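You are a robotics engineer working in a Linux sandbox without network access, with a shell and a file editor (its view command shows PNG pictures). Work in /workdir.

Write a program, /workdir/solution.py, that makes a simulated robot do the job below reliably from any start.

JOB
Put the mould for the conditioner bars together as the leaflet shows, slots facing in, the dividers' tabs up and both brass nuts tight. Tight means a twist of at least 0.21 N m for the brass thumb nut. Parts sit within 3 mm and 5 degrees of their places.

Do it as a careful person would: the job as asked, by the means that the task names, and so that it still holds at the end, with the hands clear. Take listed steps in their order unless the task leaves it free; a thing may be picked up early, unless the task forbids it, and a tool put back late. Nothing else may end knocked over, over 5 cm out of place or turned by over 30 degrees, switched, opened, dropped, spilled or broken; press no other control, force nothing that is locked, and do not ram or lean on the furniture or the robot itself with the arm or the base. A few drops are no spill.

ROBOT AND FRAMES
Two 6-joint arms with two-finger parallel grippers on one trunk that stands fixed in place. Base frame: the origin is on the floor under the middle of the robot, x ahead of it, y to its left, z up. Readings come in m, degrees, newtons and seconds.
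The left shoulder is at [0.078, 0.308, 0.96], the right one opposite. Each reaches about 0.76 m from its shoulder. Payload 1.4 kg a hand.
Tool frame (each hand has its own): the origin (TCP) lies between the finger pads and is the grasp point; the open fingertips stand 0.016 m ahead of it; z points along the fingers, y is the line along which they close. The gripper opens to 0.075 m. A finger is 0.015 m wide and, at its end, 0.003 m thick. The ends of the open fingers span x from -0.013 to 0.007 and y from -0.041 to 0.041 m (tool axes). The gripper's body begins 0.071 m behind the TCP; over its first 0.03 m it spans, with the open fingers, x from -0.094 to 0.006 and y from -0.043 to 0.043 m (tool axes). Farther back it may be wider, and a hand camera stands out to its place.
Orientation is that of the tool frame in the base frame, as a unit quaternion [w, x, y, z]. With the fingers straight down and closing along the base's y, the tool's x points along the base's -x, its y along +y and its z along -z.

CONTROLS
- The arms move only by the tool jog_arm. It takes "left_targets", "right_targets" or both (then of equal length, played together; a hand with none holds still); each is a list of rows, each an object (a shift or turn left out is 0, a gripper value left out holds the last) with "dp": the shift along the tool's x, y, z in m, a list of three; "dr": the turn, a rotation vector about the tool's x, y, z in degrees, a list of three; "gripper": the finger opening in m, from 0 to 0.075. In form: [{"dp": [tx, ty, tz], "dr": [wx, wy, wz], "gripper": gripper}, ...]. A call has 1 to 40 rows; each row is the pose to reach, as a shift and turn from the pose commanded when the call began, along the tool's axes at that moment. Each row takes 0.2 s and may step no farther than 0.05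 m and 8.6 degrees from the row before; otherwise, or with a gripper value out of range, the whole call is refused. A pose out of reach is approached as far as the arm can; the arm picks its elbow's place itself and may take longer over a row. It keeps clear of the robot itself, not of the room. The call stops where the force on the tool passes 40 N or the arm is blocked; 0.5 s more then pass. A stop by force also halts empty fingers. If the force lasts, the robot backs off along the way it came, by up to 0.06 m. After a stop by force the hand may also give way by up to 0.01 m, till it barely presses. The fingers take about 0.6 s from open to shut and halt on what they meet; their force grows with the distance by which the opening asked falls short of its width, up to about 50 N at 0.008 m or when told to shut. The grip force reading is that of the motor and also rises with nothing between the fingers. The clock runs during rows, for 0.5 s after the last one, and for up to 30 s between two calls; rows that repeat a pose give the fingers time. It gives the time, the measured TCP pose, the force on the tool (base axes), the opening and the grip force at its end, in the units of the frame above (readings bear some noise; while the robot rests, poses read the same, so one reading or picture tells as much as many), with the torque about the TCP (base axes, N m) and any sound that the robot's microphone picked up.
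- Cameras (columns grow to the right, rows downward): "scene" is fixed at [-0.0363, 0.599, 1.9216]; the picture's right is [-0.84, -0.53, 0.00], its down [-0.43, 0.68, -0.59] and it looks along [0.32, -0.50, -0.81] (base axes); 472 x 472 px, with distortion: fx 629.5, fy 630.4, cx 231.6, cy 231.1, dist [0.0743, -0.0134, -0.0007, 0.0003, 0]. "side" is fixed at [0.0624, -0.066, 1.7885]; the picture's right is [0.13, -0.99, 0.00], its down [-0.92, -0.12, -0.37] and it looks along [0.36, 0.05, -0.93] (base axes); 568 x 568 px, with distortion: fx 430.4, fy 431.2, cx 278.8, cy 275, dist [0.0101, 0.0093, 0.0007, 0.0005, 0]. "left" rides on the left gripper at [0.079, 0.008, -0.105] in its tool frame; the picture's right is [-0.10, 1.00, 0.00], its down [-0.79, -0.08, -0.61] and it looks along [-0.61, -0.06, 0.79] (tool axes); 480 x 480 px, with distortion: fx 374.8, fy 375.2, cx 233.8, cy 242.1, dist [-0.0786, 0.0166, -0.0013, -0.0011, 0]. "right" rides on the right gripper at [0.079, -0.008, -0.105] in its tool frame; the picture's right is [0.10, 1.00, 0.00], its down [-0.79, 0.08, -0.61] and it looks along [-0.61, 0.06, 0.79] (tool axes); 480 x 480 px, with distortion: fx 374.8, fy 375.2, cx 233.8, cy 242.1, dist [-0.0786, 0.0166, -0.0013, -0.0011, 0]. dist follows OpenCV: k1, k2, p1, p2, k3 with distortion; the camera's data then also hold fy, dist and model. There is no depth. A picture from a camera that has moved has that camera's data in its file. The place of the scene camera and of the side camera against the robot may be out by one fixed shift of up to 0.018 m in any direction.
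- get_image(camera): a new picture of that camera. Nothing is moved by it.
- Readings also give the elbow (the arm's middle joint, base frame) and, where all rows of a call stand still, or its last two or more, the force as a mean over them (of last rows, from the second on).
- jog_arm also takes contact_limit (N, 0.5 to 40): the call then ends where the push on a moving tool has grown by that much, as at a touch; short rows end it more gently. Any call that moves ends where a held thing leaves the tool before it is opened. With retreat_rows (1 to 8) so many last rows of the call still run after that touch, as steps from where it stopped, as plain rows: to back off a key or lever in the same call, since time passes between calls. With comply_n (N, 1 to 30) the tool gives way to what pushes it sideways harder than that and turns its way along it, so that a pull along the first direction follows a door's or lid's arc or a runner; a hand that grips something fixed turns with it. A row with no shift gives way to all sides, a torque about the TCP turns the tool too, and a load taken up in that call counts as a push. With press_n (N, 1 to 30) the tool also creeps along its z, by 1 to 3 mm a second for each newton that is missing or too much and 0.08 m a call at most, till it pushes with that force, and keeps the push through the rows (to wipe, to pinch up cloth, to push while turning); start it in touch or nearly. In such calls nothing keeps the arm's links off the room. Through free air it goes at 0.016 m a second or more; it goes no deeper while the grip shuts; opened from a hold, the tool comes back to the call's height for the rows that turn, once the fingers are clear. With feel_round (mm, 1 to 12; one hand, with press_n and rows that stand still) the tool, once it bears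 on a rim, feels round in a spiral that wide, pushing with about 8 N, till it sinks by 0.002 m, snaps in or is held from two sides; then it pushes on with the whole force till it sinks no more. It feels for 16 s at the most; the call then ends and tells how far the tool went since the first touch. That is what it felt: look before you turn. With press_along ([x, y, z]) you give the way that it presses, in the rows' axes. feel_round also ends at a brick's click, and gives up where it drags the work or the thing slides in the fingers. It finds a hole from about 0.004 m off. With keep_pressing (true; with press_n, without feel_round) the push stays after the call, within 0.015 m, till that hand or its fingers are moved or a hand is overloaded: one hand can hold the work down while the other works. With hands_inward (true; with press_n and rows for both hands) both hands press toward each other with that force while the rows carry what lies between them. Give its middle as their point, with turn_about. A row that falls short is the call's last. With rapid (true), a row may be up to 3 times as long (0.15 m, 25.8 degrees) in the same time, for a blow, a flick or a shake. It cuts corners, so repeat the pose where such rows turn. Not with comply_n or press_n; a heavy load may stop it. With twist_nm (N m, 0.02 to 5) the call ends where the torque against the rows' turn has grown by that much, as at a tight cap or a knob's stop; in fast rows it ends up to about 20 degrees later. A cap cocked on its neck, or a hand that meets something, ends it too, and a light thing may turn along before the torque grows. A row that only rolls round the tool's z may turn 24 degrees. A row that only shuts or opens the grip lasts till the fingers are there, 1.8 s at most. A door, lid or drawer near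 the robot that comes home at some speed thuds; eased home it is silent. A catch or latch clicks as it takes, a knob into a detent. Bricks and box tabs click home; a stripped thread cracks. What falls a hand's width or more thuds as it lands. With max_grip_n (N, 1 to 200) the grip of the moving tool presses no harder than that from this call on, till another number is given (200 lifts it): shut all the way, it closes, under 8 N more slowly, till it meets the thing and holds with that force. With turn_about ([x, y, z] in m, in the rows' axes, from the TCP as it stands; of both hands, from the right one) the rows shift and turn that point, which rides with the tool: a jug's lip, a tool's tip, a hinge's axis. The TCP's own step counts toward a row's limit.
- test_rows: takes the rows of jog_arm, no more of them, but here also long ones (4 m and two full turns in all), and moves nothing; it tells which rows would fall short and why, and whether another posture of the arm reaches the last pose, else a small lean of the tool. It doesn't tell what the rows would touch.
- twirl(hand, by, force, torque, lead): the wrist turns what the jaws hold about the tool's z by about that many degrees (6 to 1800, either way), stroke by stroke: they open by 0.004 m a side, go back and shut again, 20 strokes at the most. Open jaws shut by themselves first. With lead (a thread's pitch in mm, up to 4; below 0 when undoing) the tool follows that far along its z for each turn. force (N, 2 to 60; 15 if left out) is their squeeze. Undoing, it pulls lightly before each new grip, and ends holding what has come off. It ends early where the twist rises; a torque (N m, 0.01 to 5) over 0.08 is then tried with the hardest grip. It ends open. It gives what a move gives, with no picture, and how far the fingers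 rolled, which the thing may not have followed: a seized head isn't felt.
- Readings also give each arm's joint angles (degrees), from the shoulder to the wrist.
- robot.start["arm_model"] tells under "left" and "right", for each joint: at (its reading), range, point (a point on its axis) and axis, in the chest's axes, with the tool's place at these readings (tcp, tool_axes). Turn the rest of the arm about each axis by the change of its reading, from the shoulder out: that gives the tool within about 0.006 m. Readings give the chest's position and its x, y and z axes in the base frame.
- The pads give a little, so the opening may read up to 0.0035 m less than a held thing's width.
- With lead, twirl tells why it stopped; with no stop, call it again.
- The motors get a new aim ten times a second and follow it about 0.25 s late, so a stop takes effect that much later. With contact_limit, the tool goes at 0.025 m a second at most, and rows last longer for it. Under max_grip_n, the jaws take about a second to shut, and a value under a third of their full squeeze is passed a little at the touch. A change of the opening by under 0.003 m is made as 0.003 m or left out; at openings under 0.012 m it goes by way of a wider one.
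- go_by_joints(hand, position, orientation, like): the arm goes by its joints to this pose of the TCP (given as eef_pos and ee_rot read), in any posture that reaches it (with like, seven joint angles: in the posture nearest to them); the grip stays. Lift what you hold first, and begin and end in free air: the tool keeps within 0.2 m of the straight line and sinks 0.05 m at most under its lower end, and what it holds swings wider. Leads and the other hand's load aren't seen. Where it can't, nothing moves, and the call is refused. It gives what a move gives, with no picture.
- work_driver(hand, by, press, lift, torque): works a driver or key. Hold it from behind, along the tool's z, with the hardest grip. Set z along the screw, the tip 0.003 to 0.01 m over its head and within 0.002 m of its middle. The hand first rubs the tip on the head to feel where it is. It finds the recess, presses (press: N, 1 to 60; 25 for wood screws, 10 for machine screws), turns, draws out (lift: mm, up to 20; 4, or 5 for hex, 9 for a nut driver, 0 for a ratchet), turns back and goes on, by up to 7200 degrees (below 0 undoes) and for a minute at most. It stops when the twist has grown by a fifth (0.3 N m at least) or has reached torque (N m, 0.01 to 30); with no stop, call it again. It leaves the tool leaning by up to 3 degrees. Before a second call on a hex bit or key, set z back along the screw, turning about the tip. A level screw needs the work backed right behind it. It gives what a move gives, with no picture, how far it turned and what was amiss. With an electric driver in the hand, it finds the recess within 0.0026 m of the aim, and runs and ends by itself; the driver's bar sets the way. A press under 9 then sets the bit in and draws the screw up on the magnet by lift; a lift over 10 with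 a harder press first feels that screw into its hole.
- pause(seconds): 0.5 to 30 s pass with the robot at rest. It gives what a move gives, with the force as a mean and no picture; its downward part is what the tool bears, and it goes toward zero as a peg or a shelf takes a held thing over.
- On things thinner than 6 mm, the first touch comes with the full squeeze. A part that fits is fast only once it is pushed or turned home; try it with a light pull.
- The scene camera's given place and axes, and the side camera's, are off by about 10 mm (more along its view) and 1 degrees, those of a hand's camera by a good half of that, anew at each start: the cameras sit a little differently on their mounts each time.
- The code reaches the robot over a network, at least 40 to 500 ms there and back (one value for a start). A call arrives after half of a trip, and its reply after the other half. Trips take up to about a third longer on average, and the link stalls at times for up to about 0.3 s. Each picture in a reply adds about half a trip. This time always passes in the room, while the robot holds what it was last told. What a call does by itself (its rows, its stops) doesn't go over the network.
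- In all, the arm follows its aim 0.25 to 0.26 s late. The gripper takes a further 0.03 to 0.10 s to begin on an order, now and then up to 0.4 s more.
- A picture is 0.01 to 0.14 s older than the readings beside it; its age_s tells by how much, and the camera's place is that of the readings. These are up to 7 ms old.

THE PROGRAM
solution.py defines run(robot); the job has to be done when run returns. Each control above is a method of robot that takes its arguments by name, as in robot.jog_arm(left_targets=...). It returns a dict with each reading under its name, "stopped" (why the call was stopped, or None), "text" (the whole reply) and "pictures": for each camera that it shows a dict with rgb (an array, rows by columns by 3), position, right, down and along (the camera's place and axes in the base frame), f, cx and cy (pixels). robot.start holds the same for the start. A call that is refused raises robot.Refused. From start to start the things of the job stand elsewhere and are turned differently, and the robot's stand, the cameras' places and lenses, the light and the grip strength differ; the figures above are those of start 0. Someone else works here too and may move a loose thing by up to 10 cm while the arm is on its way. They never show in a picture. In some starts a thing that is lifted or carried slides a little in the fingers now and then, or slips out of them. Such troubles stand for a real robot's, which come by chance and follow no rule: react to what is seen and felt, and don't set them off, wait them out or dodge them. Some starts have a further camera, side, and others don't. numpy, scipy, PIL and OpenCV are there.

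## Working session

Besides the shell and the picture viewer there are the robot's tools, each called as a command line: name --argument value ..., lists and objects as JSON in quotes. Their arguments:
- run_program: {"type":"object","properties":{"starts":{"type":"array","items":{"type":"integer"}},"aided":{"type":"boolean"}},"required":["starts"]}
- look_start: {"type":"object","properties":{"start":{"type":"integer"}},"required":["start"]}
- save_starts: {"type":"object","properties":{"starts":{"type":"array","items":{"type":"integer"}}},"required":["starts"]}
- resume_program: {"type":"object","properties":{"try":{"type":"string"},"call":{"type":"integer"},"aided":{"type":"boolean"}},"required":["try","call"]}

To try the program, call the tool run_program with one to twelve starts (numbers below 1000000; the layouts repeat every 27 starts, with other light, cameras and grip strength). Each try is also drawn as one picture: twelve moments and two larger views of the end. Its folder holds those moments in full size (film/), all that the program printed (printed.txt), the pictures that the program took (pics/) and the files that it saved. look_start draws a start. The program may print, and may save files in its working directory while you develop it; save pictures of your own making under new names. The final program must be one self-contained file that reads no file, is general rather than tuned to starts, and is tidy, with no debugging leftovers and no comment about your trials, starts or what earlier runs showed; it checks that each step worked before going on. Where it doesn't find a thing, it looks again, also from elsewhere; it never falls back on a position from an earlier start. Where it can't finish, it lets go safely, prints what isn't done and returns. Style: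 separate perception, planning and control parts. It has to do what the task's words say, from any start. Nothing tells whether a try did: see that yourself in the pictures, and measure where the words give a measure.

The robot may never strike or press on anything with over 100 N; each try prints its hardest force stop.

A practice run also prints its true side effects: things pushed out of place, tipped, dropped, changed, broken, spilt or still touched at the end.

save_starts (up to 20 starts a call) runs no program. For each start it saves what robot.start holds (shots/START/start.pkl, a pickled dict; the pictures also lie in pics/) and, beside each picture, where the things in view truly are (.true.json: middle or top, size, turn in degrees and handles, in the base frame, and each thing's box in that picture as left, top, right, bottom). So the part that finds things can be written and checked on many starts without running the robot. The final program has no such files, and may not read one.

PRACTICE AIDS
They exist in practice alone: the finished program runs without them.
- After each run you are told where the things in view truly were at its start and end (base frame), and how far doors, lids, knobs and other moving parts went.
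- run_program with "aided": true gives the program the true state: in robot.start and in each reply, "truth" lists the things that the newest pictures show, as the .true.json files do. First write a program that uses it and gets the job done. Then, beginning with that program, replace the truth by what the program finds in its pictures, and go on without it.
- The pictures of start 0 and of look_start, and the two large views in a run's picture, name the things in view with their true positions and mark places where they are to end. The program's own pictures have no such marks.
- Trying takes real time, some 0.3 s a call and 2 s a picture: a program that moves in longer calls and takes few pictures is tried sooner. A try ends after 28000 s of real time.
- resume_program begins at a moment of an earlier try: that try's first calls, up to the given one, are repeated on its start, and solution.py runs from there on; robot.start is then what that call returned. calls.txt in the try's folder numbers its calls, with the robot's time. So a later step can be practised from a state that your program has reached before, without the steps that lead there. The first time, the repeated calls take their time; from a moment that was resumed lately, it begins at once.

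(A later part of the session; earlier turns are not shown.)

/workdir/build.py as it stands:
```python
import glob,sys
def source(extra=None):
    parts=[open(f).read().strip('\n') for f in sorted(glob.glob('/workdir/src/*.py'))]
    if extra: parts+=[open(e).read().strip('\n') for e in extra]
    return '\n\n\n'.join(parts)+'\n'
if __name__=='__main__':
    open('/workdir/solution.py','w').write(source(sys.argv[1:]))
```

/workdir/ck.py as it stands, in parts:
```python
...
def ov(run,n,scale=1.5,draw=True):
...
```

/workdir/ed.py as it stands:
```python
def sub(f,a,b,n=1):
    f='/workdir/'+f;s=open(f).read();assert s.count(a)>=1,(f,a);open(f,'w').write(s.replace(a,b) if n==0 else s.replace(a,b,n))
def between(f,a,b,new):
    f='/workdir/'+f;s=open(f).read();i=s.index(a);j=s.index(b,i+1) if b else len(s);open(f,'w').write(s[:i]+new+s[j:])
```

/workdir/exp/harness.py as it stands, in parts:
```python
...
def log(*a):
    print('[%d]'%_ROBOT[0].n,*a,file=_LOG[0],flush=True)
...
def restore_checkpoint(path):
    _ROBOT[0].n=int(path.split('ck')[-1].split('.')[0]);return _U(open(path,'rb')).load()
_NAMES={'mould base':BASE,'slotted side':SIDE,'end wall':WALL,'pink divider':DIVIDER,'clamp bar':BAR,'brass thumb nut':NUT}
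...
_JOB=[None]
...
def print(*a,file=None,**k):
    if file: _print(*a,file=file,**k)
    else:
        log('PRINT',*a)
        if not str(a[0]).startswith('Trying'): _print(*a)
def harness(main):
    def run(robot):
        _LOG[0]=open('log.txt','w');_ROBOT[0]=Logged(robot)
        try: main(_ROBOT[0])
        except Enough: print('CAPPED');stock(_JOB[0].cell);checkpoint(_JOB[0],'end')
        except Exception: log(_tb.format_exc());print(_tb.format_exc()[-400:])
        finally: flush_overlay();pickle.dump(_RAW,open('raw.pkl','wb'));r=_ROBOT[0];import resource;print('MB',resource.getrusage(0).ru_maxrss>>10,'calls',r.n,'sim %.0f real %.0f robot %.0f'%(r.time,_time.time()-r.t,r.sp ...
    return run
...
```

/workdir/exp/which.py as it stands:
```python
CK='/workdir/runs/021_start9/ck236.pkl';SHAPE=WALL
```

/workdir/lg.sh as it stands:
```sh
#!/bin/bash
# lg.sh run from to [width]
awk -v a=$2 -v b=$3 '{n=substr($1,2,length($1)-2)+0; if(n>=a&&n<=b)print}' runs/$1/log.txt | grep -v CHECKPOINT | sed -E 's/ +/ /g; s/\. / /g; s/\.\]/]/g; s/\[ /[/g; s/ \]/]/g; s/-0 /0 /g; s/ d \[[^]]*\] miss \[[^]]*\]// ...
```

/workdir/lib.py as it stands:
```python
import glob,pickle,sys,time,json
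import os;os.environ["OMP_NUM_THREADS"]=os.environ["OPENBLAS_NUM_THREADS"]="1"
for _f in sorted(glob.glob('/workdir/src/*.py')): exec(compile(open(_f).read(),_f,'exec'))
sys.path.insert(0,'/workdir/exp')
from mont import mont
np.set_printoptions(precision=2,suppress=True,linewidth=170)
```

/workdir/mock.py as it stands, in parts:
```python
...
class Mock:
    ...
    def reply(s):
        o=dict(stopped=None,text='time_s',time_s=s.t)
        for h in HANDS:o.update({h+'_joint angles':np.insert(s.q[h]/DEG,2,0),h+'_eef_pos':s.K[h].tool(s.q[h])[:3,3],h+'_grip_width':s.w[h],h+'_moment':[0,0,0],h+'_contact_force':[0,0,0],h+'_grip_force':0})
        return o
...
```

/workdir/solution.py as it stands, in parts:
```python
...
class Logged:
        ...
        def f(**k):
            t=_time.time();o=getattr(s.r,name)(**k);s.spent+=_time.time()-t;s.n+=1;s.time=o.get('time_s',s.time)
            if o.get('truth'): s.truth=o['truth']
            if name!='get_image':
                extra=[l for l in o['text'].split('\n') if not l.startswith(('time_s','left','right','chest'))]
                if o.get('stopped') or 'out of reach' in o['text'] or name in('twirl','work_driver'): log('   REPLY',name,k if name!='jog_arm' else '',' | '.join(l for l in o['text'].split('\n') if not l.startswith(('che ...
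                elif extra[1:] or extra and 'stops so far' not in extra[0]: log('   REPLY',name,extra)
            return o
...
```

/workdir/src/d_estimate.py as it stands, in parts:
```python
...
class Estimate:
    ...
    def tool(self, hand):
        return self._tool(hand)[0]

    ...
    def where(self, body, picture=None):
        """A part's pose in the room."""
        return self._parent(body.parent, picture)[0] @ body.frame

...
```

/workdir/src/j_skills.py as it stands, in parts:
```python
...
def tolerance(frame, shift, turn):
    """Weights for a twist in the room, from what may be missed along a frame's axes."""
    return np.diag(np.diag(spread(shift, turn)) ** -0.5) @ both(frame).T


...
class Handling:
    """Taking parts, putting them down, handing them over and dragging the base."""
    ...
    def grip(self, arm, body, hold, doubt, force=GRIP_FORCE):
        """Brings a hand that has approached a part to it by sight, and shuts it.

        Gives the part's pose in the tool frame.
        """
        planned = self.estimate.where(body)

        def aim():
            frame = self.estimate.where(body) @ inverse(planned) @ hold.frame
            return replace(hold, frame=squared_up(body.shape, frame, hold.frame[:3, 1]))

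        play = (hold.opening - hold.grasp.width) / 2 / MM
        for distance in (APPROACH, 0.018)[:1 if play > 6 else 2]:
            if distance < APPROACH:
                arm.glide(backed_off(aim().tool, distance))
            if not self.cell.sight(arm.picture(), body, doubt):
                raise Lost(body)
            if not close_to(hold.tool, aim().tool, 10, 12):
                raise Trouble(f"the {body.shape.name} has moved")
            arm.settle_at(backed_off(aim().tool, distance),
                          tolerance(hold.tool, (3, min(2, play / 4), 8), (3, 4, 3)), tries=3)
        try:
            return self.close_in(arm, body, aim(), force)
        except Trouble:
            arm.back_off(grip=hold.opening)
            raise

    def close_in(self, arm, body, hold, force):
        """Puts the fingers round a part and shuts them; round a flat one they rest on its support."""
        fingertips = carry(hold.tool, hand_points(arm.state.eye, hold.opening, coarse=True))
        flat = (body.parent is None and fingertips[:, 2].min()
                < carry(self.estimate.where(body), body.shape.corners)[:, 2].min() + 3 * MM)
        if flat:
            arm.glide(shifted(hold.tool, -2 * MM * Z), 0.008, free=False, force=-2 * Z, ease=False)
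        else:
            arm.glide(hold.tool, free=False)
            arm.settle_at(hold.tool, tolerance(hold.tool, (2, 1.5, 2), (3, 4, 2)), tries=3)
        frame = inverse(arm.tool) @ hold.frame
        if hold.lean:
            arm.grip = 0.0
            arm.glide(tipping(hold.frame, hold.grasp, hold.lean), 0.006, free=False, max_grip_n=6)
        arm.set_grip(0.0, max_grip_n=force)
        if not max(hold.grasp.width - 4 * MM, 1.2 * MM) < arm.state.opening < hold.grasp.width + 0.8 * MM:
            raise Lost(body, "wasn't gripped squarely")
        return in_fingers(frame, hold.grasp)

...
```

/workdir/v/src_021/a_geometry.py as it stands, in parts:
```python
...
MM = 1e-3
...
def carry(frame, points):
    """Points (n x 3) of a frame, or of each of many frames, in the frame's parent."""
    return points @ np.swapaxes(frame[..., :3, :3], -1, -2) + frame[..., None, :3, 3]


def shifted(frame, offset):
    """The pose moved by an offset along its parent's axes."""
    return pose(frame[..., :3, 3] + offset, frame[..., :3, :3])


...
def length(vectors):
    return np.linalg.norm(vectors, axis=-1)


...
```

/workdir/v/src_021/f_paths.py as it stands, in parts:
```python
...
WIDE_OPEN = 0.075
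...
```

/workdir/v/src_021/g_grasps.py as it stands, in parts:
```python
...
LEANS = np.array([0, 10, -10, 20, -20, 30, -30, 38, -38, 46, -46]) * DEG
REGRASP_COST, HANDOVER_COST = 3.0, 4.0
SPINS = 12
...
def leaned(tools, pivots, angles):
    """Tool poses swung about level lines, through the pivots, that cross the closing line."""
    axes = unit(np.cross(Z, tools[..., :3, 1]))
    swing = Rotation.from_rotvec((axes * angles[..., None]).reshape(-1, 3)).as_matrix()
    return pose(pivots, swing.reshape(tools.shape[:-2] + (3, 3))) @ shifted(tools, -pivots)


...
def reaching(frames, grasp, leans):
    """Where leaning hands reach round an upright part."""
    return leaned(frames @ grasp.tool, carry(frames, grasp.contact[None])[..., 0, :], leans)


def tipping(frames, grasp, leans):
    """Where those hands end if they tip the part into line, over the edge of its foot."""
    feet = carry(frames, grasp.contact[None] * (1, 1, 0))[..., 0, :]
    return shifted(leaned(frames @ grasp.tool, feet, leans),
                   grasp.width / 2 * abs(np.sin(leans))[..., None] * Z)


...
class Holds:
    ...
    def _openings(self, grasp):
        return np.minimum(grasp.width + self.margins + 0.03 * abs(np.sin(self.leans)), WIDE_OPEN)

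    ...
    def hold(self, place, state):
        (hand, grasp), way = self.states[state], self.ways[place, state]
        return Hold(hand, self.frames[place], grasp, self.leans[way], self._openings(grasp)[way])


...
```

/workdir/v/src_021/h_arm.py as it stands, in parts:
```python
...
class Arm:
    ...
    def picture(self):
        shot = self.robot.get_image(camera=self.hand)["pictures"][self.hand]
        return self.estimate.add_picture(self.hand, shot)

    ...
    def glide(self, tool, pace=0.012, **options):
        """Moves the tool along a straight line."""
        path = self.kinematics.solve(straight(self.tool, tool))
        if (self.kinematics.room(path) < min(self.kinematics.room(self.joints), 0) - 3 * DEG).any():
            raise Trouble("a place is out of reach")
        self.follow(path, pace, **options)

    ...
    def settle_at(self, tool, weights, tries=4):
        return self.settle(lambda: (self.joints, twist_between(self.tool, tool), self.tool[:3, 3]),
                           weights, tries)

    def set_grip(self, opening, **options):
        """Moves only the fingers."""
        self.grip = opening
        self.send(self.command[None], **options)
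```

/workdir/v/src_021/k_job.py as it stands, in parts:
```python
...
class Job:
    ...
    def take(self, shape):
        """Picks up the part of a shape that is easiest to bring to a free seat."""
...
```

resume_program --try "021_start9" --call 236 --aided true

```text
start 9: the program ran to its end; ended at 542 s after 26 calls; force stops 0; side effects: none; picture: runs/022_start9/film.png
truly, at the start (base frame, m): mould base middle [0.554, -0.221, 0.787], turned 167.0 degrees; slotted side middle [0.666, 0.134, 0.775], turned -85.0 degrees; end wall middle [0.637, -0.507, 0.771], turned -96.0 degrees; clamp bar middle [0.39, 0.204, 0.754], turned 132.0 degrees; slotted side middle [0.592, 0.175, 0.775], turned 100.0 degrees; end wall middle [0.63, -0.577, 0.771], turned -96.0 degrees; clamp bar middle [0.48, 0.131, 0.757], turned -85.0 degrees; pink divider middle [0.497, -0.453, 0.783], turned -96.0 degrees; pink divider middle [0.492, -0.502, 0.783], turned -96.0 degrees; pink divider middle [0.487, -0.552, 0.783], turned -96.0 degrees; pink divider middle [0.482, -0.602, 0.783], turned -96.0 degrees; pink divider middle [0.477, -0.652, 0.783], turned -96.0 degrees; brass thumb nut middle [0.472, 0.062, 0.758], turned -67.0 degrees; brass thumb nut middle [0.483, 0.185, 0.758], turned -4.0 degrees; parts board middle [0.547, -0.558, 0.751], turned -96.0 degrees; folded teal t-shirt middle [0.604, 0.496, 0.769], turned -89.0 degrees
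truly, at the end (base frame, m): mould base middle [0.509, -0.196, 0.787], turned 108.0 degrees; slotted side middle [0.543, -0.185, 0.788], turned -72.0 degrees; end wall middle [0.637, -0.509, 0.753], turned 120.0 degrees; clamp bar middle [0.39, 0.204, 0.754], turned 132.0 degrees; slotted side middle [0.475, -0.207, 0.788], turned 108.0 degrees; end wall middle [0.63, -0.577, 0.771], turned -96.0 degrees; clamp bar middle [0.48, 0.131, 0.757], turned -85.0 degrees; pink divider middle [0.497, -0.453, 0.783], turned -96.0 degrees; pink divider middle [0.492, -0.502, 0.783], turned -96.0 degrees; pink divider middle [0.487, -0.552, 0.783], turned -96.0 degrees; pink divider middle [0.482, -0.602, 0.783], turned -96.0 degrees; pink divider middle [0.477, -0.652, 0.783], turned -96.0 degrees; brass thumb nut middle [0.472, 0.062, 0.758], turned -67.0 degrees; brass thumb nut middle [0.483, 0.185, 0.758], turned -4.0 degrees; parts board middle [0.547, -0.558, 0.751], turned -96.0 degrees; leaflet middle [0.861, -0.236, 0.873], turned -88.0 degrees
CAPPED
MB 133 calls 262 sim 542 real 55 robot 54
```

```bash
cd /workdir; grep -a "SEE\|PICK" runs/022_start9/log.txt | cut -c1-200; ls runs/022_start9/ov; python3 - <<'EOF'
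import sys,glob;sys.path.insert(0,'/workdir')
from ck import *
ns=sorted(int(f[-7:-4]) for f in glob.glob('/workdir/runs/022_start9/ov/*'))[1:9]
ims=[ov('022_start9',n,1.3,False)[0][90:480,110:500] for n in ns];ims+=[0*ims[0]]*(8-len(ims))
cv2.imwrite('/workdir/v/a.png',np.vstack([np.hstack(ims[:4]),np.hstack(ims[4:])]))
EOF
```

```text
[236] PICK t=0 end wall right c[ 0.  0. 38.] tilt 40 lean 20 open 44 at [ 641. -511.  748.]
[244] SEE before open 0.0437 0.0 (array([ 637., -507.,  771.]), -96.0, 0) tcp [ 635.7 -505.4  791.3]
[246] SEE glided open 0.0437 0.2 (array([ 637., -507.,  772.]), -96.0, 1) tcp [ 638.  -492.7  789.5]
[248] SEE 0.036260604299770065 open 0.0367 0.0 (array([ 638., -494.,  768.]), -96.0, 45) tcp [ 638.  -493.   789.5]
[250] SEE 0.03126060429977007 open 0.0308 0.0 (array([ 637., -509.,  753.]), 120.0, 90) tcp [ 638.1 -492.6  789.6]
[252] SEE 0.02626060429977007 open 0.0269 0.1 (array([ 637., -509.,  753.]), 120.0, 90) tcp [ 638.  -493.   789.7]
[254] SEE 0.021260604299770072 open 0.0211 0.0 (array([ 637., -509.,  753.]), 120.0, 90) tcp [ 638.2 -492.6  789.7]
[256] SEE 0.016260604299770075 open 0.0168 0.0 (array([ 637., -509.,  753.]), 120.0, 90) tcp [ 638.1 -493.1  789.8]
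[258] SEE 0.011260604299770077 open 0.0109 0.1 (array([ 637., -509.,  753.]), 120.0, 90) tcp [ 638.2 -492.7  789.8]
[260] SEE soft open 0.0 7.8 (array([ 637., -509.,  753.]), 120.0, 90) tcp [ 638.3 -492.6  790. ]
[262] SEE hard open 0.0 7.6 (array([ 637., -509.,  753.]), 120.0, 90) tcp [ 638.3 -492.6  790. ]
238.pkl
244.pkl
246.pkl
248.pkl
250.pkl
252.pkl
254.pkl
256.pkl
258.pkl
260.pkl
262.pkl
```

View /workdir/v/a.png

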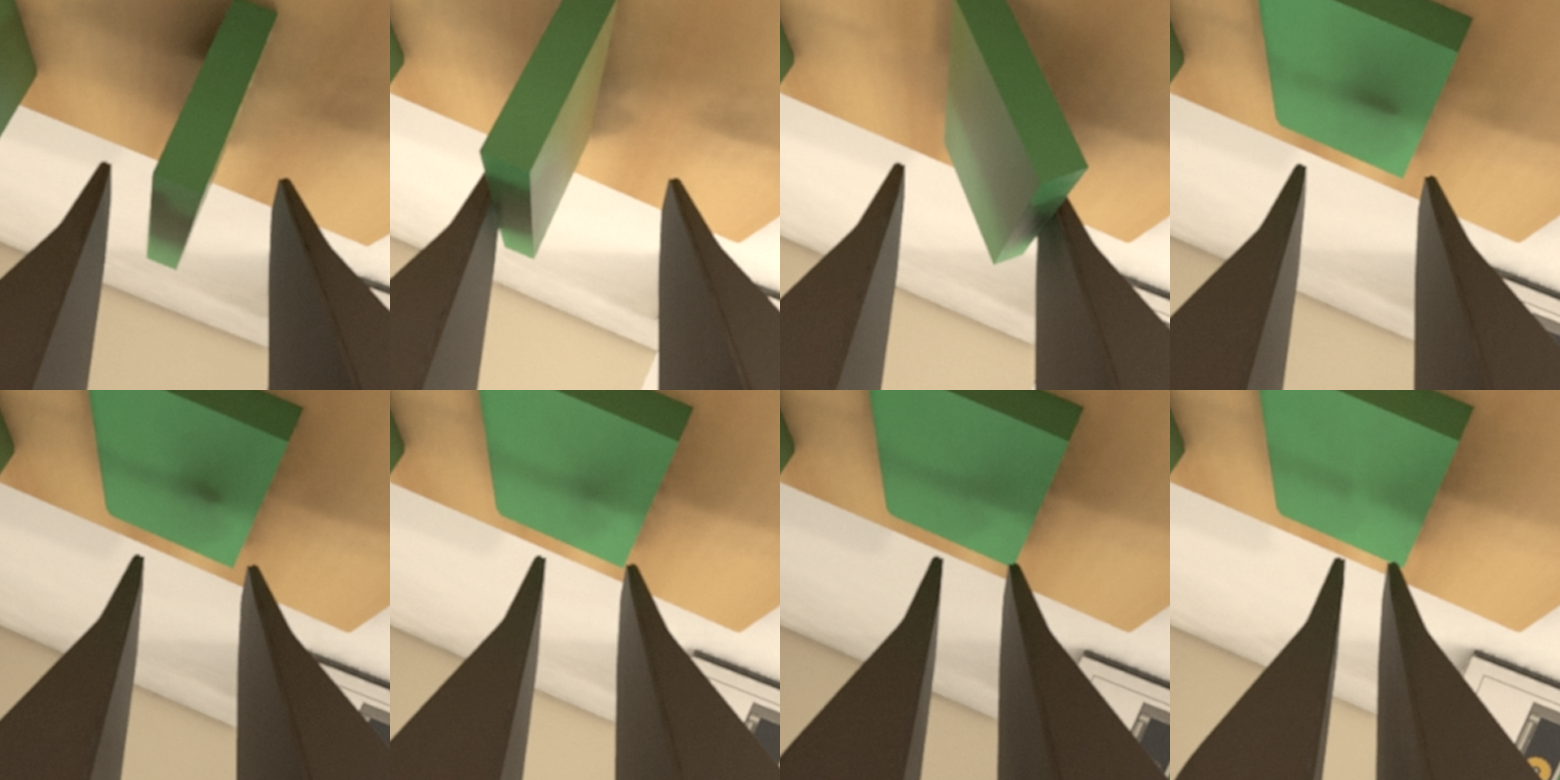

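```bash
cd /workdir && python3 - <<'EOF'
from ed import *
sub('src/g_grasps.py','''    """Where leaning hands reach round an upright part."""
    return leaned(frames @ grasp.tool, carry(frames, grasp.contact[None])[..., 0, :], leans)
''','''    """Where leaning hands reach round an upright part, with both fingers equally near to it."""
    tools = leaned(frames @ grasp.tool, carry(frames, grasp.contact[None])[..., 0, :], leans)
    lines = tools[..., :3, 1]
    return shifted(tools, -BITE / 2 * (np.sin(leans) ** 2 * lines[..., 2])[..., None] * lines)


def snug(grasp, leans):
    """The opening at which those fingers touch the part."""
    return grasp.width + BITE * abs(np.tan(leans))
''')
sub('src/g_grasps.py','''REGRASP_COST, HANDOVER_COST''','''BITE = 0.025    # how far down a side or an end wall the fingers reach
REGRASP_COST, HANDOVER_COST''')
sub('src/g_grasps.py','np.minimum(grasp.width + self.margins + 0.03 * abs(np.sin(self.leans)), WIDE_OPEN)','np.minimum(snug(grasp, self.leans) + self.margins, WIDE_OPEN)')
sub('src/j_skills.py','''            arm.grip = 0.0
            arm.glide(tipping(hold.frame, hold.grasp, hold.lean), 0.006,''','''            arm.set_grip(snug(hold.grasp, hold.lean) + 2 * MM)
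            arm.grip = 0.0
            arm.glide(tipping(hold.frame, hold.grasp, hold.lean), 0.005,''')
sub('src/j_skills.py','play = (hold.opening - hold.grasp.width) / 2 / MM','play = (hold.opening - snug(hold.grasp, hold.lean)) / 2 / MM')
EOF
cat > exp/x_take.py <<'EOF'
def main(robot):
    job=restore_checkpoint(CK);_JOB[0]=job
    try: job.take(SHAPE);print('TAKEN')
    except Trouble as t: print('FAILED',t)
run=harness(main)
EOF
python3 build.py exp/harness.py exp/which.py exp/x_take.py
```

```text
(no output)
```

resume_program --try "021_start9" --call 236 --aided true

```text
start 9: the program ran to its end; ended at 536 s after 12 calls; force stops 0; side effects: mould end0 is still touched; picture: runs/023_start9/film.png
truly, at the start (base frame, m): mould base middle [0.554, -0.221, 0.787], turned 167.0 degrees; slotted side middle [0.666, 0.134, 0.775], turned -85.0 degrees; end wall middle [0.637, -0.507, 0.771], turned -96.0 degrees; clamp bar middle [0.39, 0.204, 0.754], turned 132.0 degrees; slotted side middle [0.592, 0.175, 0.775], turned 100.0 degrees; end wall middle [0.63, -0.577, 0.771], turned -96.0 degrees; clamp bar middle [0.48, 0.131, 0.757], turned -85.0 degrees; pink divider middle [0.497, -0.453, 0.783], turned -96.0 degrees; pink divider middle [0.492, -0.502, 0.783], turned -96.0 degrees; pink divider middle [0.487, -0.552, 0.783], turned -96.0 degrees; pink divider middle [0.482, -0.602, 0.783], turned -96.0 degrees; pink divider middle [0.477, -0.652, 0.783], turned -96.0 degrees; brass thumb nut middle [0.472, 0.062, 0.758], turned -67.0 degrees; brass thumb nut middle [0.483, 0.185, 0.758], turned -4.0 degrees; parts board middle [0.547, -0.558, 0.751], turned -96.0 degrees; folded teal t-shirt middle [0.604, 0.496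, 0.769], turned -89.0 degrees
truly, at the end (base frame, m): mould base middle [0.509, -0.196, 0.787], turned 108.0 degrees; slotted side middle [0.543, -0.185, 0.788], turned -72.0 degrees; end wall middle [0.641, -0.499, 0.804], turned -96.0 degrees; clamp bar middle [0.39, 0.204, 0.754], turned 132.0 degrees; slotted side middle [0.475, -0.207, 0.788], turned 108.0 degrees; end wall middle [0.63, -0.577, 0.771], turned -96.0 degrees; clamp bar middle [0.48, 0.131, 0.757], turned -85.0 degrees; pink divider middle [0.497, -0.453, 0.783], turned -96.0 degrees; pink divider middle [0.492, -0.502, 0.783], turned -96.0 degrees; pink divider middle [0.487, -0.552, 0.783], turned -96.0 degrees; pink divider middle [0.482, -0.602, 0.783], turned -96.0 degrees; pink divider middle [0.477, -0.652, 0.783], turned -96.0 degrees; brass thumb nut middle [0.472, 0.062, 0.758], turned -67.0 degrees; brass thumb nut middle [0.483, 0.185, 0.758], turned -4.0 degrees; parts board middle [0.547, -0.558, 0.751], turned -96.0 degrees; leaflet middle [0.861, -0.236, 0.873], turned -88.0 degrees
TAKEN
MB 134 calls 248 sim 536 real 36 robot 35
```

```bash
cd /workdir && ./lg.sh 023_start9 236 260 200 | tail -8; echo "CK='/workdir/runs/021_start25/ck189.pkl';SHAPE=SIDE" > exp/which.py; python3 build.py exp/harness.py exp/which.py exp/x_take.py
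```

```text
[243] settle [-0.8 -1.5 -3.3] [0 -0.1 -0.2] -> [0.1 -0.6 -2.1] [-0.8 -0.2 -0.5] 1.2
[244] grip 0.021099255856655057 -> 0.0211 0.1 moved [0.1 -0.3 0.1] [0 0 -0]
[245] follow r [0.6 0.8 -1.7] [-0.2 -0.1 0.1] F [2.6, -1.6, -0.1] w 0.0097
[246] grip 0.0 -> 0.0094 32.8 moved [0 0.2 -0] [0 0 0]
[247] follow r [1.7 -0.4 2.5] [-0.1 -0.4 -0] F [4.3, -0.9, 0.2] w 0.0094
[248] sight end wall True n 71 e0.81 col0.90 con0.88 s0.8 | n 71 e0.81 col0.90 con0.89 s0.6 shift [1 1.1 2.4] [0.3 -1.3 0.5] est-true [2.1 -1 -1.3] yaw 1.0 tilt 21/20
[248] PRINT TAKEN
[248] PRINT MB 134 calls 248 sim 536 real 36 robot 35
```

resume_program --try "021_start25" --call 189 --aided true

```text
start 25: the program ran to its end; ended at 465 s after 11 calls; force stops 0; side effects: none; picture: runs/024_start25/film.png
truly, at the start (base frame, m): mould base middle [0.61, -0.008, 0.787], turned -27.0 degrees; slotted side middle [0.744, 0.262, 0.775], turned 84.0 degrees; end wall middle [0.665, -0.276, 0.771], turned -93.0 degrees; clamp bar middle [0.551, 0.177, 0.757], turned -103.0 degrees; slotted side middle [0.648, 0.279, 0.775], turned -87.0 degrees; end wall middle [0.661, -0.346, 0.771], turned -93.0 degrees; clamp bar middle [0.43, 0.243, 0.754], turned 3.0 degrees; pink divider middle [0.522, -0.228, 0.783], turned -93.0 degrees; pink divider middle [0.519, -0.278, 0.783], turned -93.0 degrees; pink divider middle [0.517, -0.328, 0.783], turned -93.0 degrees; pink divider middle [0.514, -0.378, 0.783], turned -93.0 degrees; pink divider middle [0.511, -0.428, 0.783], turned -93.0 degrees; brass thumb nut middle [0.523, 0.424, 0.754], turned 21.0 degrees; brass thumb nut middle [0.55, 0.272, 0.758], turned -1.0 degrees; parts board middle [0.577, -0.331, 0.751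], turned -93.0 degrees; parts board middle [0.598, 0.276, 0.744], turned -87.0 degrees
truly, at the end (base frame, m): mould base middle [0.489, -0.034, 0.787], turned -101.0 degrees; slotted side middle [0.75, 0.263, 0.755], turned 91.0 degrees; end wall middle [0.665, -0.276, 0.771], turned -93.0 degrees; clamp bar middle [0.551, 0.178, 0.757], turned -103.0 degrees; slotted side middle [0.453, -0.027, 0.788], turned 79.0 degrees; end wall middle [0.661, -0.346, 0.771], turned -93.0 degrees; clamp bar middle [0.43, 0.243, 0.754], turned 3.0 degrees; pink divider middle [0.522, -0.228, 0.783], turned -93.0 degrees; pink divider middle [0.519, -0.278, 0.783], turned -93.0 degrees; pink divider middle [0.517, -0.328, 0.783], turned -93.0 degrees; pink divider middle [0.514, -0.378, 0.783], turned -93.0 degrees; pink divider middle [0.511, -0.428, 0.783], turned -93.0 degrees; brass thumb nut middle [0.523, 0.424, 0.754], turned 21.0 degrees; brass thumb nut middle [0.551, 0.272, 0.758], turned -1.0 degrees; parts board middle [0.598, 0.277, 0.744], turned -87.0 degrees; parts board middle [0.577, -0.331, 0.751], turned -93.0 degrees
FAILED the side wasn't gripped squarely
MB 146 calls 200 sim 465 real 70 robot 58
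```

```bash
cd /workdir && ./lg.sh 024_start25 189 260 200 | tail -12
```

```text
[193] follow l [1 -1 3.7] [-0.3 -0.5 -0.2] F [-0.6, 0.2, 0.7] w 0.0637
[194] follow l [0.4 -2.4 1.2] [0 -0.3 0.1] F [0.4, 0.2, -0.3] w 0.0637
[195] follow l [0.9 0 0.8] [0 -0.3 -0.1] F [-1.6, -0.2, -0.3] w 0.0637
[196] follow l [-0.8 0.5 -1] [0 0.3 0] F [-4.1, 0.2, 0.4] w 0.0637
[196] settle [-1 1 -3.7] [0.3 0.5 0.2] -> [1.4 -0.7 0.4] [1.1 -0.8 1.2] 1.1
[197] grip 0.04188825784476424 -> 0.0408 0.0 moved [0.1 0.2 0.2] [0 0 0]
[198] follow l [-0.1 2.3 -5.9] [0 0.5 0.4] F [1.6, -0.2, -0.5] w 0.0
[199] grip 0.0 -> 0.0 29.5 moved [0 0 0] [0 0 0]
[200] follow l [0 0.9 -5] [0 0.3 0.1] F [1.6, -1.0, 0.3] w 0.064
[200] TROUBLE in pick the side wasn't gripped squarely
[200] PRINT FAILED the side wasn't gripped squarely
[200] PRINT MB 146 calls 200 sim 465 real 70 robot 58
```

```bash
cd /workdir && cat > exp/x_lean.py <<'EOF'
def told(name,near):
    T=_ROBOT[0].truth;T=T['things'] if isinstance(T,dict) else T
    ts=[t for t in T if _NAMES.get(t['name']) is name]
    if not ts: return None
    t=min(ts,key=lambda t:length(near-t['centre']));return (np.array(t['centre'])/MM).round(1),t['yaw'],t['tilt']
def close_in(self, arm, body, hold, force):
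    arm.glide(hold.tool, free=False)
    arm.settle_at(hold.tool, tolerance(hold.tool, (2, 1.5, 2), (3, 4, 2)), tries=3)
    def see(w): arm.picture();log('SEE',w,'open',arm.state.opening,arm.reply[arm.hand+'_grip_force'],told(body.shape,hold.frame[:3,3]),'tcp',(arm.tool[:3,3]/MM).round(1))
    see('before')
    s=snug(hold.grasp,hold.lean)+2*MM
    arm.set_grip(s);see('snug')
    a,b=hold.tool,tipping(hold.frame, hold.grasp, hold.lean)
    for k in np.arange(1,7)/6:
        arm.grip=s+(hold.grasp.width-s)*k
        arm.glide(shifted(a,(b-a)[:3,3]*k), 0.005, free=False,max_grip_n=6);see(k)
    arm.set_grip(0,max_grip_n=6);see('soft')
    arm.set_grip(0.0, max_grip_n=force);see('hard')
    raise Enough
Handling.close_in=close_in
def main(robot):
    job=restore_checkpoint(CK);_JOB[0]=job;job.take(SHAPE)
run=harness(main)
EOF
cat exp/which.py; python3 build.py exp/harness.py exp/which.py exp/x_lean.py
```

```text
CK='/workdir/runs/021_start25/ck189.pkl';SHAPE=SIDE
```

resume_program --try "021_start25" --call 189 --aided true

```text
start 25: the program ran to its end; ended at 472 s after 26 calls; force stops 0; side effects: none; picture: runs/025_start25/film.png
truly, at the start (base frame, m): mould base middle [0.61, -0.008, 0.787], turned -27.0 degrees; slotted side middle [0.744, 0.262, 0.775], turned 84.0 degrees; end wall middle [0.665, -0.276, 0.771], turned -93.0 degrees; clamp bar middle [0.551, 0.177, 0.757], turned -103.0 degrees; slotted side middle [0.648, 0.279, 0.775], turned -87.0 degrees; end wall middle [0.661, -0.346, 0.771], turned -93.0 degrees; clamp bar middle [0.43, 0.243, 0.754], turned 3.0 degrees; pink divider middle [0.522, -0.228, 0.783], turned -93.0 degrees; pink divider middle [0.519, -0.278, 0.783], turned -93.0 degrees; pink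 divider middle [0.517, -0.328, 0.783], turned -93.0 degrees; pink divider middle [0.514, -0.378, 0.783], turned -93.0 degrees; pink divider middle [0.511, -0.428, 0.783], turned -93.0 degrees; brass thumb nut middle [0.523, 0.424, 0.754], turned 21.0 degrees; brass thumb nut middle [0.55, 0.272, 0.758], turned -1.0 degrees; parts board middle [0.577, -0.331, 0.751], turned -93.0 degrees; parts board middle [0.598, 0.276, 0.744], turned -87.0 degrees
truly, at the end (base frame, m): mould base middle [0.489, -0.034, 0.787], turned -101.0 degrees; slotted side middle [0.752, 0.264, 0.755], turned 91.0 degrees; end wall middle [0.665, -0.276, 0.771], turned -93.0 degrees; clamp bar middle [0.551, 0.178, 0.757], turned -103.0 degrees; slotted side middle [0.453, -0.027, 0.788], turned 79.0 degrees; end wall middle [0.661, -0.346, 0.771], turned -93.0 degrees; clamp bar middle [0.43, 0.243, 0.754], turned 3.0 degrees; pink divider middle [0.522, -0.228, 0.783], turned -93.0 degrees; pink divider middle [0.519, -0.278, 0.783], turned -93.0 degrees; pink divider middle [0.517, -0.328, 0.783], turned -93.0 degrees; pink divider middle [0.514, -0.378, 0.783], turned -93.0 degrees; pink divider middle [0.511, -0.428, 0.783], turned -93.0 degrees; brass thumb nut middle [0.523, 0.424, 0.754], turned 21.0 degrees; brass thumb nut middle [0.551, 0.272, 0.758], turned -1.0 degrees; parts board middle [0.598, 0.277, 0.744], turned -87.0 degrees; parts board middle [0.577, -0.331, 0.751], turned -93.0 degrees
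CAPPED
MB 148 calls 215 sim 472 real 72 robot 59
```

```bash
cd /workdir && R=$(ls -d runs/*_start25 | tail -1); echo $R; grep -a "SEE\|PICK" $R/log.txt | cut -c1-200; python3 - <<EOF
import sys,glob;sys.path.insert(0,'/workdir')
from ck import *
r='$R'.split('/')[1]
ns=sorted(int(f[-7:-4]) for f in glob.glob('/workdir/$R/ov/*'))[1:9]
ims=[cv2.resize(ov(r,n,1,False)[0],(390,390)) for n in ns];ims+=[0*ims[0]]*(8-len(ims))
cv2.imwrite('/workdir/v/a.png',np.vstack([np.hstack(ims[:4]),np.hstack(ims[4:])]))
EOF
```

```text
runs/025_start25
[189] PICK t=0 side left c[12.  0. 42.] tilt 46 lean -46 open 64 at [744. 266. 749.]
[197] SEE before open 0.0637 0.0 (array([744., 263., 775.]), 84.0, 0) tcp [734.3 250.9 789.8]
[199] SEE snug open 0.0439 0.0 (array([744., 263., 775.]), 84.0, 0) tcp [734.4 250.9 789.9]
[201] SEE 0.16666666666666666 open 0.038 0.2 (array([743., 263., 776.]), 84.0, 3) tcp [732.6 252.3 787.1]
[203] SEE 0.3333333333333333 open 0.0338 0.6 (array([748., 264., 757.]), 90.0, 76) tcp [721.1 254.5 775.8]
[205] SEE 0.5 open 0.0268 0.3 (array([751., 264., 755.]), 91.0, 89) tcp [718.3 254.4 778.1]
[207] SEE 0.6666666666666666 open 0.0229 0.1 (array([752., 264., 755.]), 91.0, 90) tcp [716.3 254.  779.2]
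[209] SEE 0.8333333333333334 open 0.019 0.0 (array([752., 264., 755.]), 91.0, 90) tcp [712.1 255.4 779.2]
[211] SEE 1.0 open 0.013 0.1 (array([752., 264., 755.]), 91.0, 90) tcp [708.  255.9 780.5]
[213] SEE soft open 0.0 0.1 (array([752., 264., 755.]), 91.0, 90) tcp [708.  256.3 780.5]
[215] SEE hard open 0.0 0.0 (array([752., 264., 755.]), 91.0, 90) tcp [708.  256.3 780.5]
```

View /workdir/v/a.png

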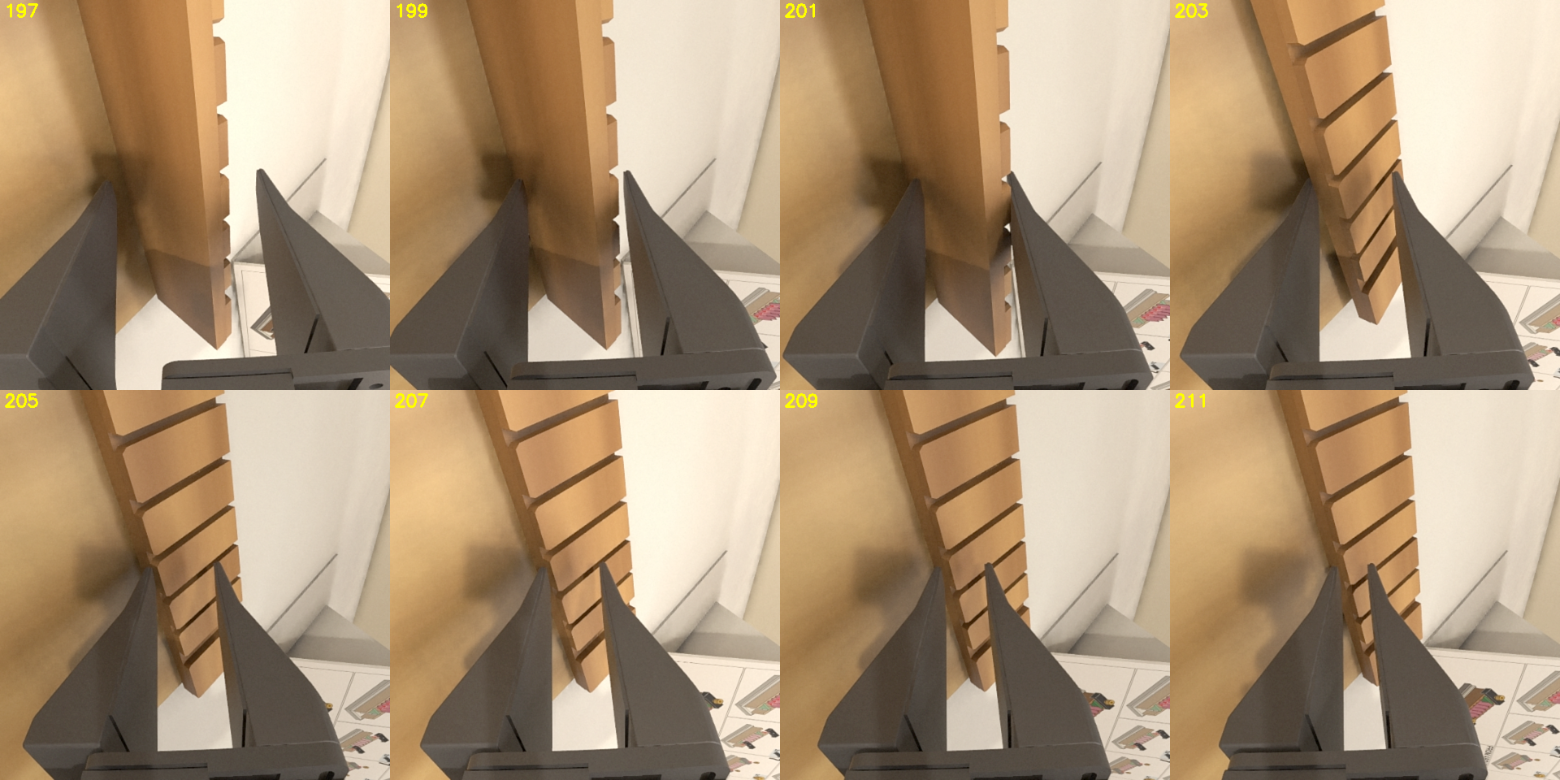

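```bash
cd /workdir && which gcc cc g++ tcc; python3 -c "import numba" ; cat > tip2d.py <<'EOF'
"""2-D model of a leaning grasp. x outward, z up. mm, g, ms units -> N = g*mm/ms^2"""
import numpy as np,sys
def sim(n,t,h,m,lean,traj,rng,mu_t=None,T=1500,dt=.1):
    mu_t=rng.uniform(.12,.45,n) if mu_t is None else mu_t+np.zeros(n);mu_p=rng.uniform(.4,.7,n)
    I=m*(t*t+h*h)/12;x=np.zeros(n);z=x+h/2;a=x*0;vx=x*0;vz=x*0;w=x*0;g=9.81e-3
    k=m*.25;c=m*.25
    cor=np.array([(-t/2,-h/2),(t/2,-h/2),(t/2,h/2),(-t/2,h/2)])
    op=None;S=np.zeros((10,n));sq=x*0
    for i in range(int(T/dt)):
        if i%10==0:
            px,pz,L,goal,speed,F=traj(i*dt);nx,nz,*_=traj(i*dt+1);hx,hz=nx-px,nz-pz
            if op is None: op=goal+0*x
            ax,az=np.sin(L),-np.cos(L);yx,yz=np.cos(L),np.sin(L)
        else: px=px+hx*dt;pz=pz+hz*dt
        vo=np.where((op>goal)&(sq<F),-speed,0);op=op+vo*dt
        ca,sa=np.cos(a),np.sin(a);fx=x*0;fz=-m*g+x*0;tq=x*0;sq=x*0;j=0
        def contact(j,rx,rz,d,ux,uz,ox,oz,mu):
            nonlocal fx,fz,tq
            on=d>0
            if not on.any(): S[j]=0;return 0
            rvx,rvz=vx-w*rz-ox,vz+w*rx-oz
            N=np.where(on,np.maximum(k*d-c*(rvx*ux+rvz*uz),0),0);vt=-rvx*uz+rvz*ux
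            S[j]=np.clip(S[j]-k*vt*dt,-mu*N,mu*N);f=np.clip(S[j]-c*vt,-mu*N,mu*N)
            gx,gz=N*ux-f*uz,N*uz+f*ux;fx=fx+gx;fz=fz+gz;tq=tq+rx*gz-rz*gx;return N
        R=[(cx*ca-cz*sa,cx*sa+cz*ca) for cx,cz in cor]
        for rx,rz in R: contact(j,rx,rz,-(z+rz),0,1,0,0,mu_t);j+=1
        for s in(-1,1):
            tx,tz=px+s*op/2*yx,pz+s*op/2*yz;ox,oz=hx+s*vo/2*yx,hz+s*vo/2*yz
            rx,rz=R[2 if s>0 else 3];dx,dz=x+rx-tx,z+rz-tz;d=s*(dx*yx+dz*yz)
            N=contact(j,rx,rz,np.where((dx*ax+dz*az<0)&(d<2),d,-1),-s*yx,-s*yz,ox,oz,mu_p);j+=1
            lx,lz=(tx-x)*ca+(tz-z)*sa,-(tx-x)*sa+(tz-z)*ca;d=t/2-s*lx
            N=N+contact(j,tx-x,tz-z,np.where((abs(lz)<h/2)&(d<2),d,-1),-s*ca,-s*sa,ox,oz,mu_p);j+=1
            sq=sq+N/2
        vx=vx+fx/m*dt;vz=vz+fz/m*dt;w=w+tq/I*dt;x=x+vx*dt;z=z+vz*dt;a=a+w*dt
    bite=-((x-h/2*np.sin(a)-px)*ax+(z+h/2*np.cos(a)-pz)*az)
    return np.where((abs(op-t)<1.5)&(abs(a-L)<.1),bite,-1),mu_t
def strategy(n,rng,t,h,lean,opening,glide,share,shut_at,speed,dz0=0,dz1=0,dx0=0,drop=8,unlean=0):
    """arrays allowed. px,pz = midpoint of fingertips"""
    zc=h-(13 if t>12 else 9);tip=13 if t>12 else 11
    ex,ez=rng.normal(0,1.5,(2,n));dr=rng.uniform(0,drop,n)*(glide>1);dl=rng.uniform(30,100,n);td=rng.uniform(.1,.9,n)
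    o=12.5*np.sin(lean)**3
    x0=tip*np.sin(lean)-o*np.cos(lean)+ex+dx0;z0=zc-tip*np.cos(lean)-o*np.sin(lean)+ez+dz0
    L1=lean-unlean
    x1=-(zc-tip)*np.sin(L1)+ex;z1=(zc-tip)*np.cos(L1)+t/2*np.sin(L1)+ez+dz1
    def traj(T):
        u=np.clip((T-250)/np.maximum(glide,1),0,1)
        px=x0+(x1-x0)*u*share;pz=z0+(z1-z0)*u*share-dr*np.clip((T-250-td*glide)/120,0,1)
        return px,pz,lean-unlean*u+0*px,np.where(T>shut_at+dl,0,opening),speed,8
    return traj
def table(name,t,h,m,lean,rows,T,per=60):
    rng=np.random.default_rng(0);n=per*len(rows)
    keys=sorted({k for r in rows for k in r});kw={k:np.repeat([r.get(k,8 if k=='drop' else 0) for r in rows],per)*1. for k in keys}
    b,mu=sim(n,t,h,m,lean,strategy(n,rng,t,h,lean,**kw),rng,T=T,dt=.25)
    for r,bb,mm in zip(rows,b.reshape(-1,per),mu.reshape(-1,per)):
        print(name,{k:round(v,3) for k,v in r.items()},'ok lowmu %.2f highmu %.2f bite %.0f'%((bb[mm<.27]>8).mean(),(bb[mm>=.27]>8).mean(),np.median(bb)))
if __name__=='__main__':
    rows=[dict(opening=60,glide=1600,share=1,shut_at=0,speed=.014,dx0=3,dz0=3),dict(opening=42,glide=1800,share=1,shut_at=0,speed=.014),
      dict(opening=60,glide=0,share=0,shut_at=300,speed=.075,dx0=3,dz0=3)]
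    rows+=[dict(opening=50,glide=0,share=0,shut_at=300,speed=s,dz0=d) for s in(.075,.125) for d in(0,-5,-9)]
    rows+=[dict(opening=o,glide=g,share=1,shut_at=sa,speed=.125) for o in(44,60) for g,sa in((200,150),(200,300),(400,300),(400,450))]
    table('side',14,55,140,np.radians(46),rows,4000)
EOF
time python3 tip2d.py
```

```text
side {'opening': 60, 'glide': 1600, 'share': 1, 'shut_at': 0, 'speed': 0.014, 'dx0': 3, 'dz0': 3} ok lowmu 0.52 highmu 0.63 bite 25
side {'opening': 42, 'glide': 1800, 'share': 1, 'shut_at': 0, 'speed': 0.014} ok lowmu 0.12 highmu 0.11 bite -1
side {'opening': 60, 'glide': 0, 'share': 0, 'shut_at': 300, 'speed': 0.075, 'dx0': 3, 'dz0': 3} ok lowmu 0.00 highmu 0.00 bite -1
side {'opening': 50, 'glide': 0, 'share': 0, 'shut_at': 300, 'speed': 0.075, 'dz0': 0} ok lowmu 0.18 highmu 0.06 bite -1
side {'opening': 50, 'glide': 0, 'share': 0, 'shut_at': 300, 'speed': 0.075, 'dz0': -5} ok lowmu 0.41 highmu 0.55 bite -1
side {'opening': 50, 'glide': 0, 'share': 0, 'shut_at': 300, 'speed': 0.075, 'dz0': -9} ok lowmu 0.54 highmu 0.71 bite 30
side {'opening': 50, 'glide': 0, 'share': 0, 'shut_at': 300, 'speed': 0.125, 'dz0': 0} ok lowmu 0.03 highmu 0.07 bite -1
side {'opening': 50, 'glide': 0, 'share': 0, 'shut_at': 300, 'speed': 0.125, 'dz0': -5} ok lowmu 0.46 highmu 0.59 bite 24
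side {'opening': 50, 'glide': 0, 'share': 0, 'shut_at': 300, 'speed': 0.125, 'dz0': -9} ok lowmu 0.61 highmu 0.66 bite 31
side {'opening': 44, 'glide': 200, 'share': 1, 'shut_at': 150, 'speed': 0.125} ok lowmu 0.50 highmu 0.47 bite -1
side {'opening': 44, 'glide': 200, 'share': 1, 'shut_at': 300, 'speed': 0.125} ok lowmu 0.61 highmu 0.63 bite 26
side {'opening': 44, 'glide': 400, 'share': 1, 'shut_at': 300, 'speed': 0.125} ok lowmu 0.89 highmu 0.94 bite 29
side {'opening': 44, 'glide': 400, 'share': 1, 'shut_at': 450, 'speed': 0.125} ok lowmu 0.58 highmu 0.50 bite 26
side {'opening': 60, 'glide': 200, 'share': 1, 'shut_at': 150, 'speed': 0.125} ok lowmu 0.67 highmu 0.73 bite 29
side {'opening': 60, 'glide': 200, 'share': 1, 'shut_at': 300, 'speed': 0.125} ok lowmu 0.34 highmu 0.13 bite -1
side {'opening': 60, 'glide': 400, 'share': 1, 'shut_at': 300, 'speed': 0.125} ok lowmu 0.79 highmu 0.67 bite 28
side {'opening': 60, 'glide': 400, 'share': 1, 'shut_at': 450, 'speed': 0.125} ok lowmu 0.42 highmu 0.47 bite -1which: no gcc in (/usr/local/sbin:/usr/local/bin:/usr/sbin:/usr/bin:/sbin:/bin)
which: no cc in (/usr/local/sbin:/usr/local/bin:/usr/sbin:/usr/bin:/sbin:/bin)
which: no g++ in (/usr/local/sbin:/usr/local/bin:/usr/sbin:/usr/bin:/sbin:/bin)
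which: no tcc in (/usr/local/sbin:/usr/local/bin:/usr/sbin:/usr/bin:/sbin:/bin)
Traceback (most recent call last):
  File "<string>", line 1, in <module>
    import numba
ModuleNotFoundError: No module named 'numba'

real	0m10.344s
user	0m10.270s
sys	0m0.057s
```

```bash
cd /workdir && python3 - <<'EOF'
from ed import *
sub('tip2d.py','''            if op is None: op=goal+0*x
''','''            if op is None: op=goal+0*x
            low=op/2*np.sin(L)+1.5;hz=np.where(pz<low,0,hz);pz=np.maximum(pz,low)
''')
sub('tip2d.py','dl=rng.uniform(30,100,n);','dl=rng.uniform(-20,150,n)+rng.uniform(0,400,n)*(rng.random(n)<.1);')
sub('tip2d.py','px=x0+(x1-x0)*u*share;','px=x0+(x1-x0)*u*share-.8*dr*np.clip((T-250-td*glide)/120,0,1)*(1-u);')
EOF
cat > tip2.py <<'EOF'
from tip2d import *
speed=float(sys.argv[1]);rng=np.random.default_rng(1);lean=np.radians(46)
K=dict(opening=(44,75),dx0=(-12,4),dz0=(-12,3),glide=(200,2200),share=(0,1.4),dz1=(-20,0),shut_at=(0,2400),unlean=(0,.25*float(sys.argv[2])))
lo,hi=np.array(list(K.values()),float).T;C=rng.uniform(lo,hi,(200,len(K)));per=20
for it in range(5):
    kw={k:np.repeat(C[:,i],per) for i,k in enumerate(K)};n=len(C)*per
    b,mu=sim(n,14,55,140,lean,strategy(n,rng,14,55,lean,speed=speed,**kw),rng,T=int(min(C[:,6].max()+C[:,0].max()/speed*.85+500,5500)),dt=.25)
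    sc=(b>8).reshape(-1,per).mean(1);o=np.argsort(-sc)[:25];E=C[o]
    print(speed,it,'mean %.2f elite %.2f'%(sc.mean(),sc[o].mean()),dict(zip(K,E.mean(0).round(2).tolist())),E.std(0).round(1),'bite',np.median(b[b>8]).round(),flush=True)
    C=np.clip(E[rng.integers(25,size=120)]+rng.standard_normal((120,len(K)))*(E.std(0)*.5),lo,hi)
EOF
(python3 tip2.py .125 0; python3 tip2.py .125 1) > v/o1.txt & python3 tip2.py .014 0 > v/o2.txt; wait; cat v/o1.txt v/o2.txt | grep " [034] mean"
```

```text
0.125 0 mean 0.40 elite 0.90 {'opening': 59.13, 'dx0': -2.74, 'dz0': -5.44, 'glide': 1029.96, 'share': 0.31, 'dz1': -9.86, 'shut_at': 1206.19, 'unlean': 0.0} [8.200e+00 3.900e+00 4.000e+00 6.118e+02 2.000e-01 6.100e+00 6.341e+02
0.125 3 mean 0.83 elite 0.98 {'opening': 58.28, 'dx0': 0.01, 'dz0': -3.15, 'glide': 831.35, 'share': 0.48, 'dz1': -8.21, 'shut_at': 1148.47, 'unlean': 0.0} [6.300e+00 1.900e+00 4.300e+00 3.890e+02 1.000e-01 4.900e+00 7.942e+02
0.125 4 mean 0.83 elite 0.99 {'opening': 57.67, 'dx0': -0.53, 'dz0': -4.34, 'glide': 791.93, 'share': 0.45, 'dz1': -8.73, 'shut_at': 1183.38, 'unlean': 0.0} [7.000e+00 2.400e+00 4.200e+00 3.527e+02 1.000e-01 5.000e+00 7.146e+02
0.125 0 mean 0.46 elite 0.99 {'opening': 62.78, 'dx0': -1.9, 'dz0': -5.22, 'glide': 1066.95, 'share': 0.31, 'dz1': -12.51, 'shut_at': 1401.86, 'unlean': 0.16} [6.700e+00 4.100e+00 4.300e+00 6.009e+02 2.000e-01 6.100e+00 6.186e+02
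0.125 3 mean 0.93 elite 1.00 {'opening': 65.18, 'dx0': -2.91, 'dz0': -5.7, 'glide': 702.12, 'share': 0.26, 'dz1': -12.04, 'shut_at': 1566.54, 'unlean': 0.17} [5.800e+00 4.300e+00 4.800e+00 5.533e+02 2.000e-01 6.600e+00 5.406e+02
0.125 4 mean 0.97 elite 1.00 {'opening': 66.87, 'dx0': -2.99, 'dz0': -5.4, 'glide': 864.98, 'share': 0.32, 'dz1': -11.27, 'shut_at': 1661.43, 'unlean': 0.18} [5.500e+00 3.900e+00 5.100e+00 6.403e+02 2.000e-01 7.200e+00 5.047e+02
0.014 0 mean 0.30 elite 0.86 {'opening': 58.09, 'dx0': -2.38, 'dz0': -4.41, 'glide': 1529.52, 'share': 0.35, 'dz1': -10.07, 'shut_at': 928.57, 'unlean': 0.0} [8.100e+00 4.400e+00 3.900e+00 4.669e+02 1.000e-01 5.300e+00 6.143e+02
0.014 3 mean 0.82 elite 0.95 {'opening': 56.78, 'dx0': -1.0, 'dz0': -5.09, 'glide': 1790.63, 'share': 0.41, 'dz1': -11.15, 'shut_at': 331.78, 'unlean': 0.0} [6.300e+00 3.000e+00 5.500e+00 3.051e+02 1.000e-01 2.900e+00 2.809e+02
0.014 4 mean 0.83 elite 0.95 {'opening': 57.29, 'dx0': -0.66, 'dz0': -2.1, 'glide': 1779.24, 'share': 0.43, 'dz1': -10.88, 'shut_at': 282.41, 'unlean': 0.0} [5.500e+00 3.200e+00 4.000e+00 3.305e+02 1.000e-01 2.900e+00 2.038e+02
```

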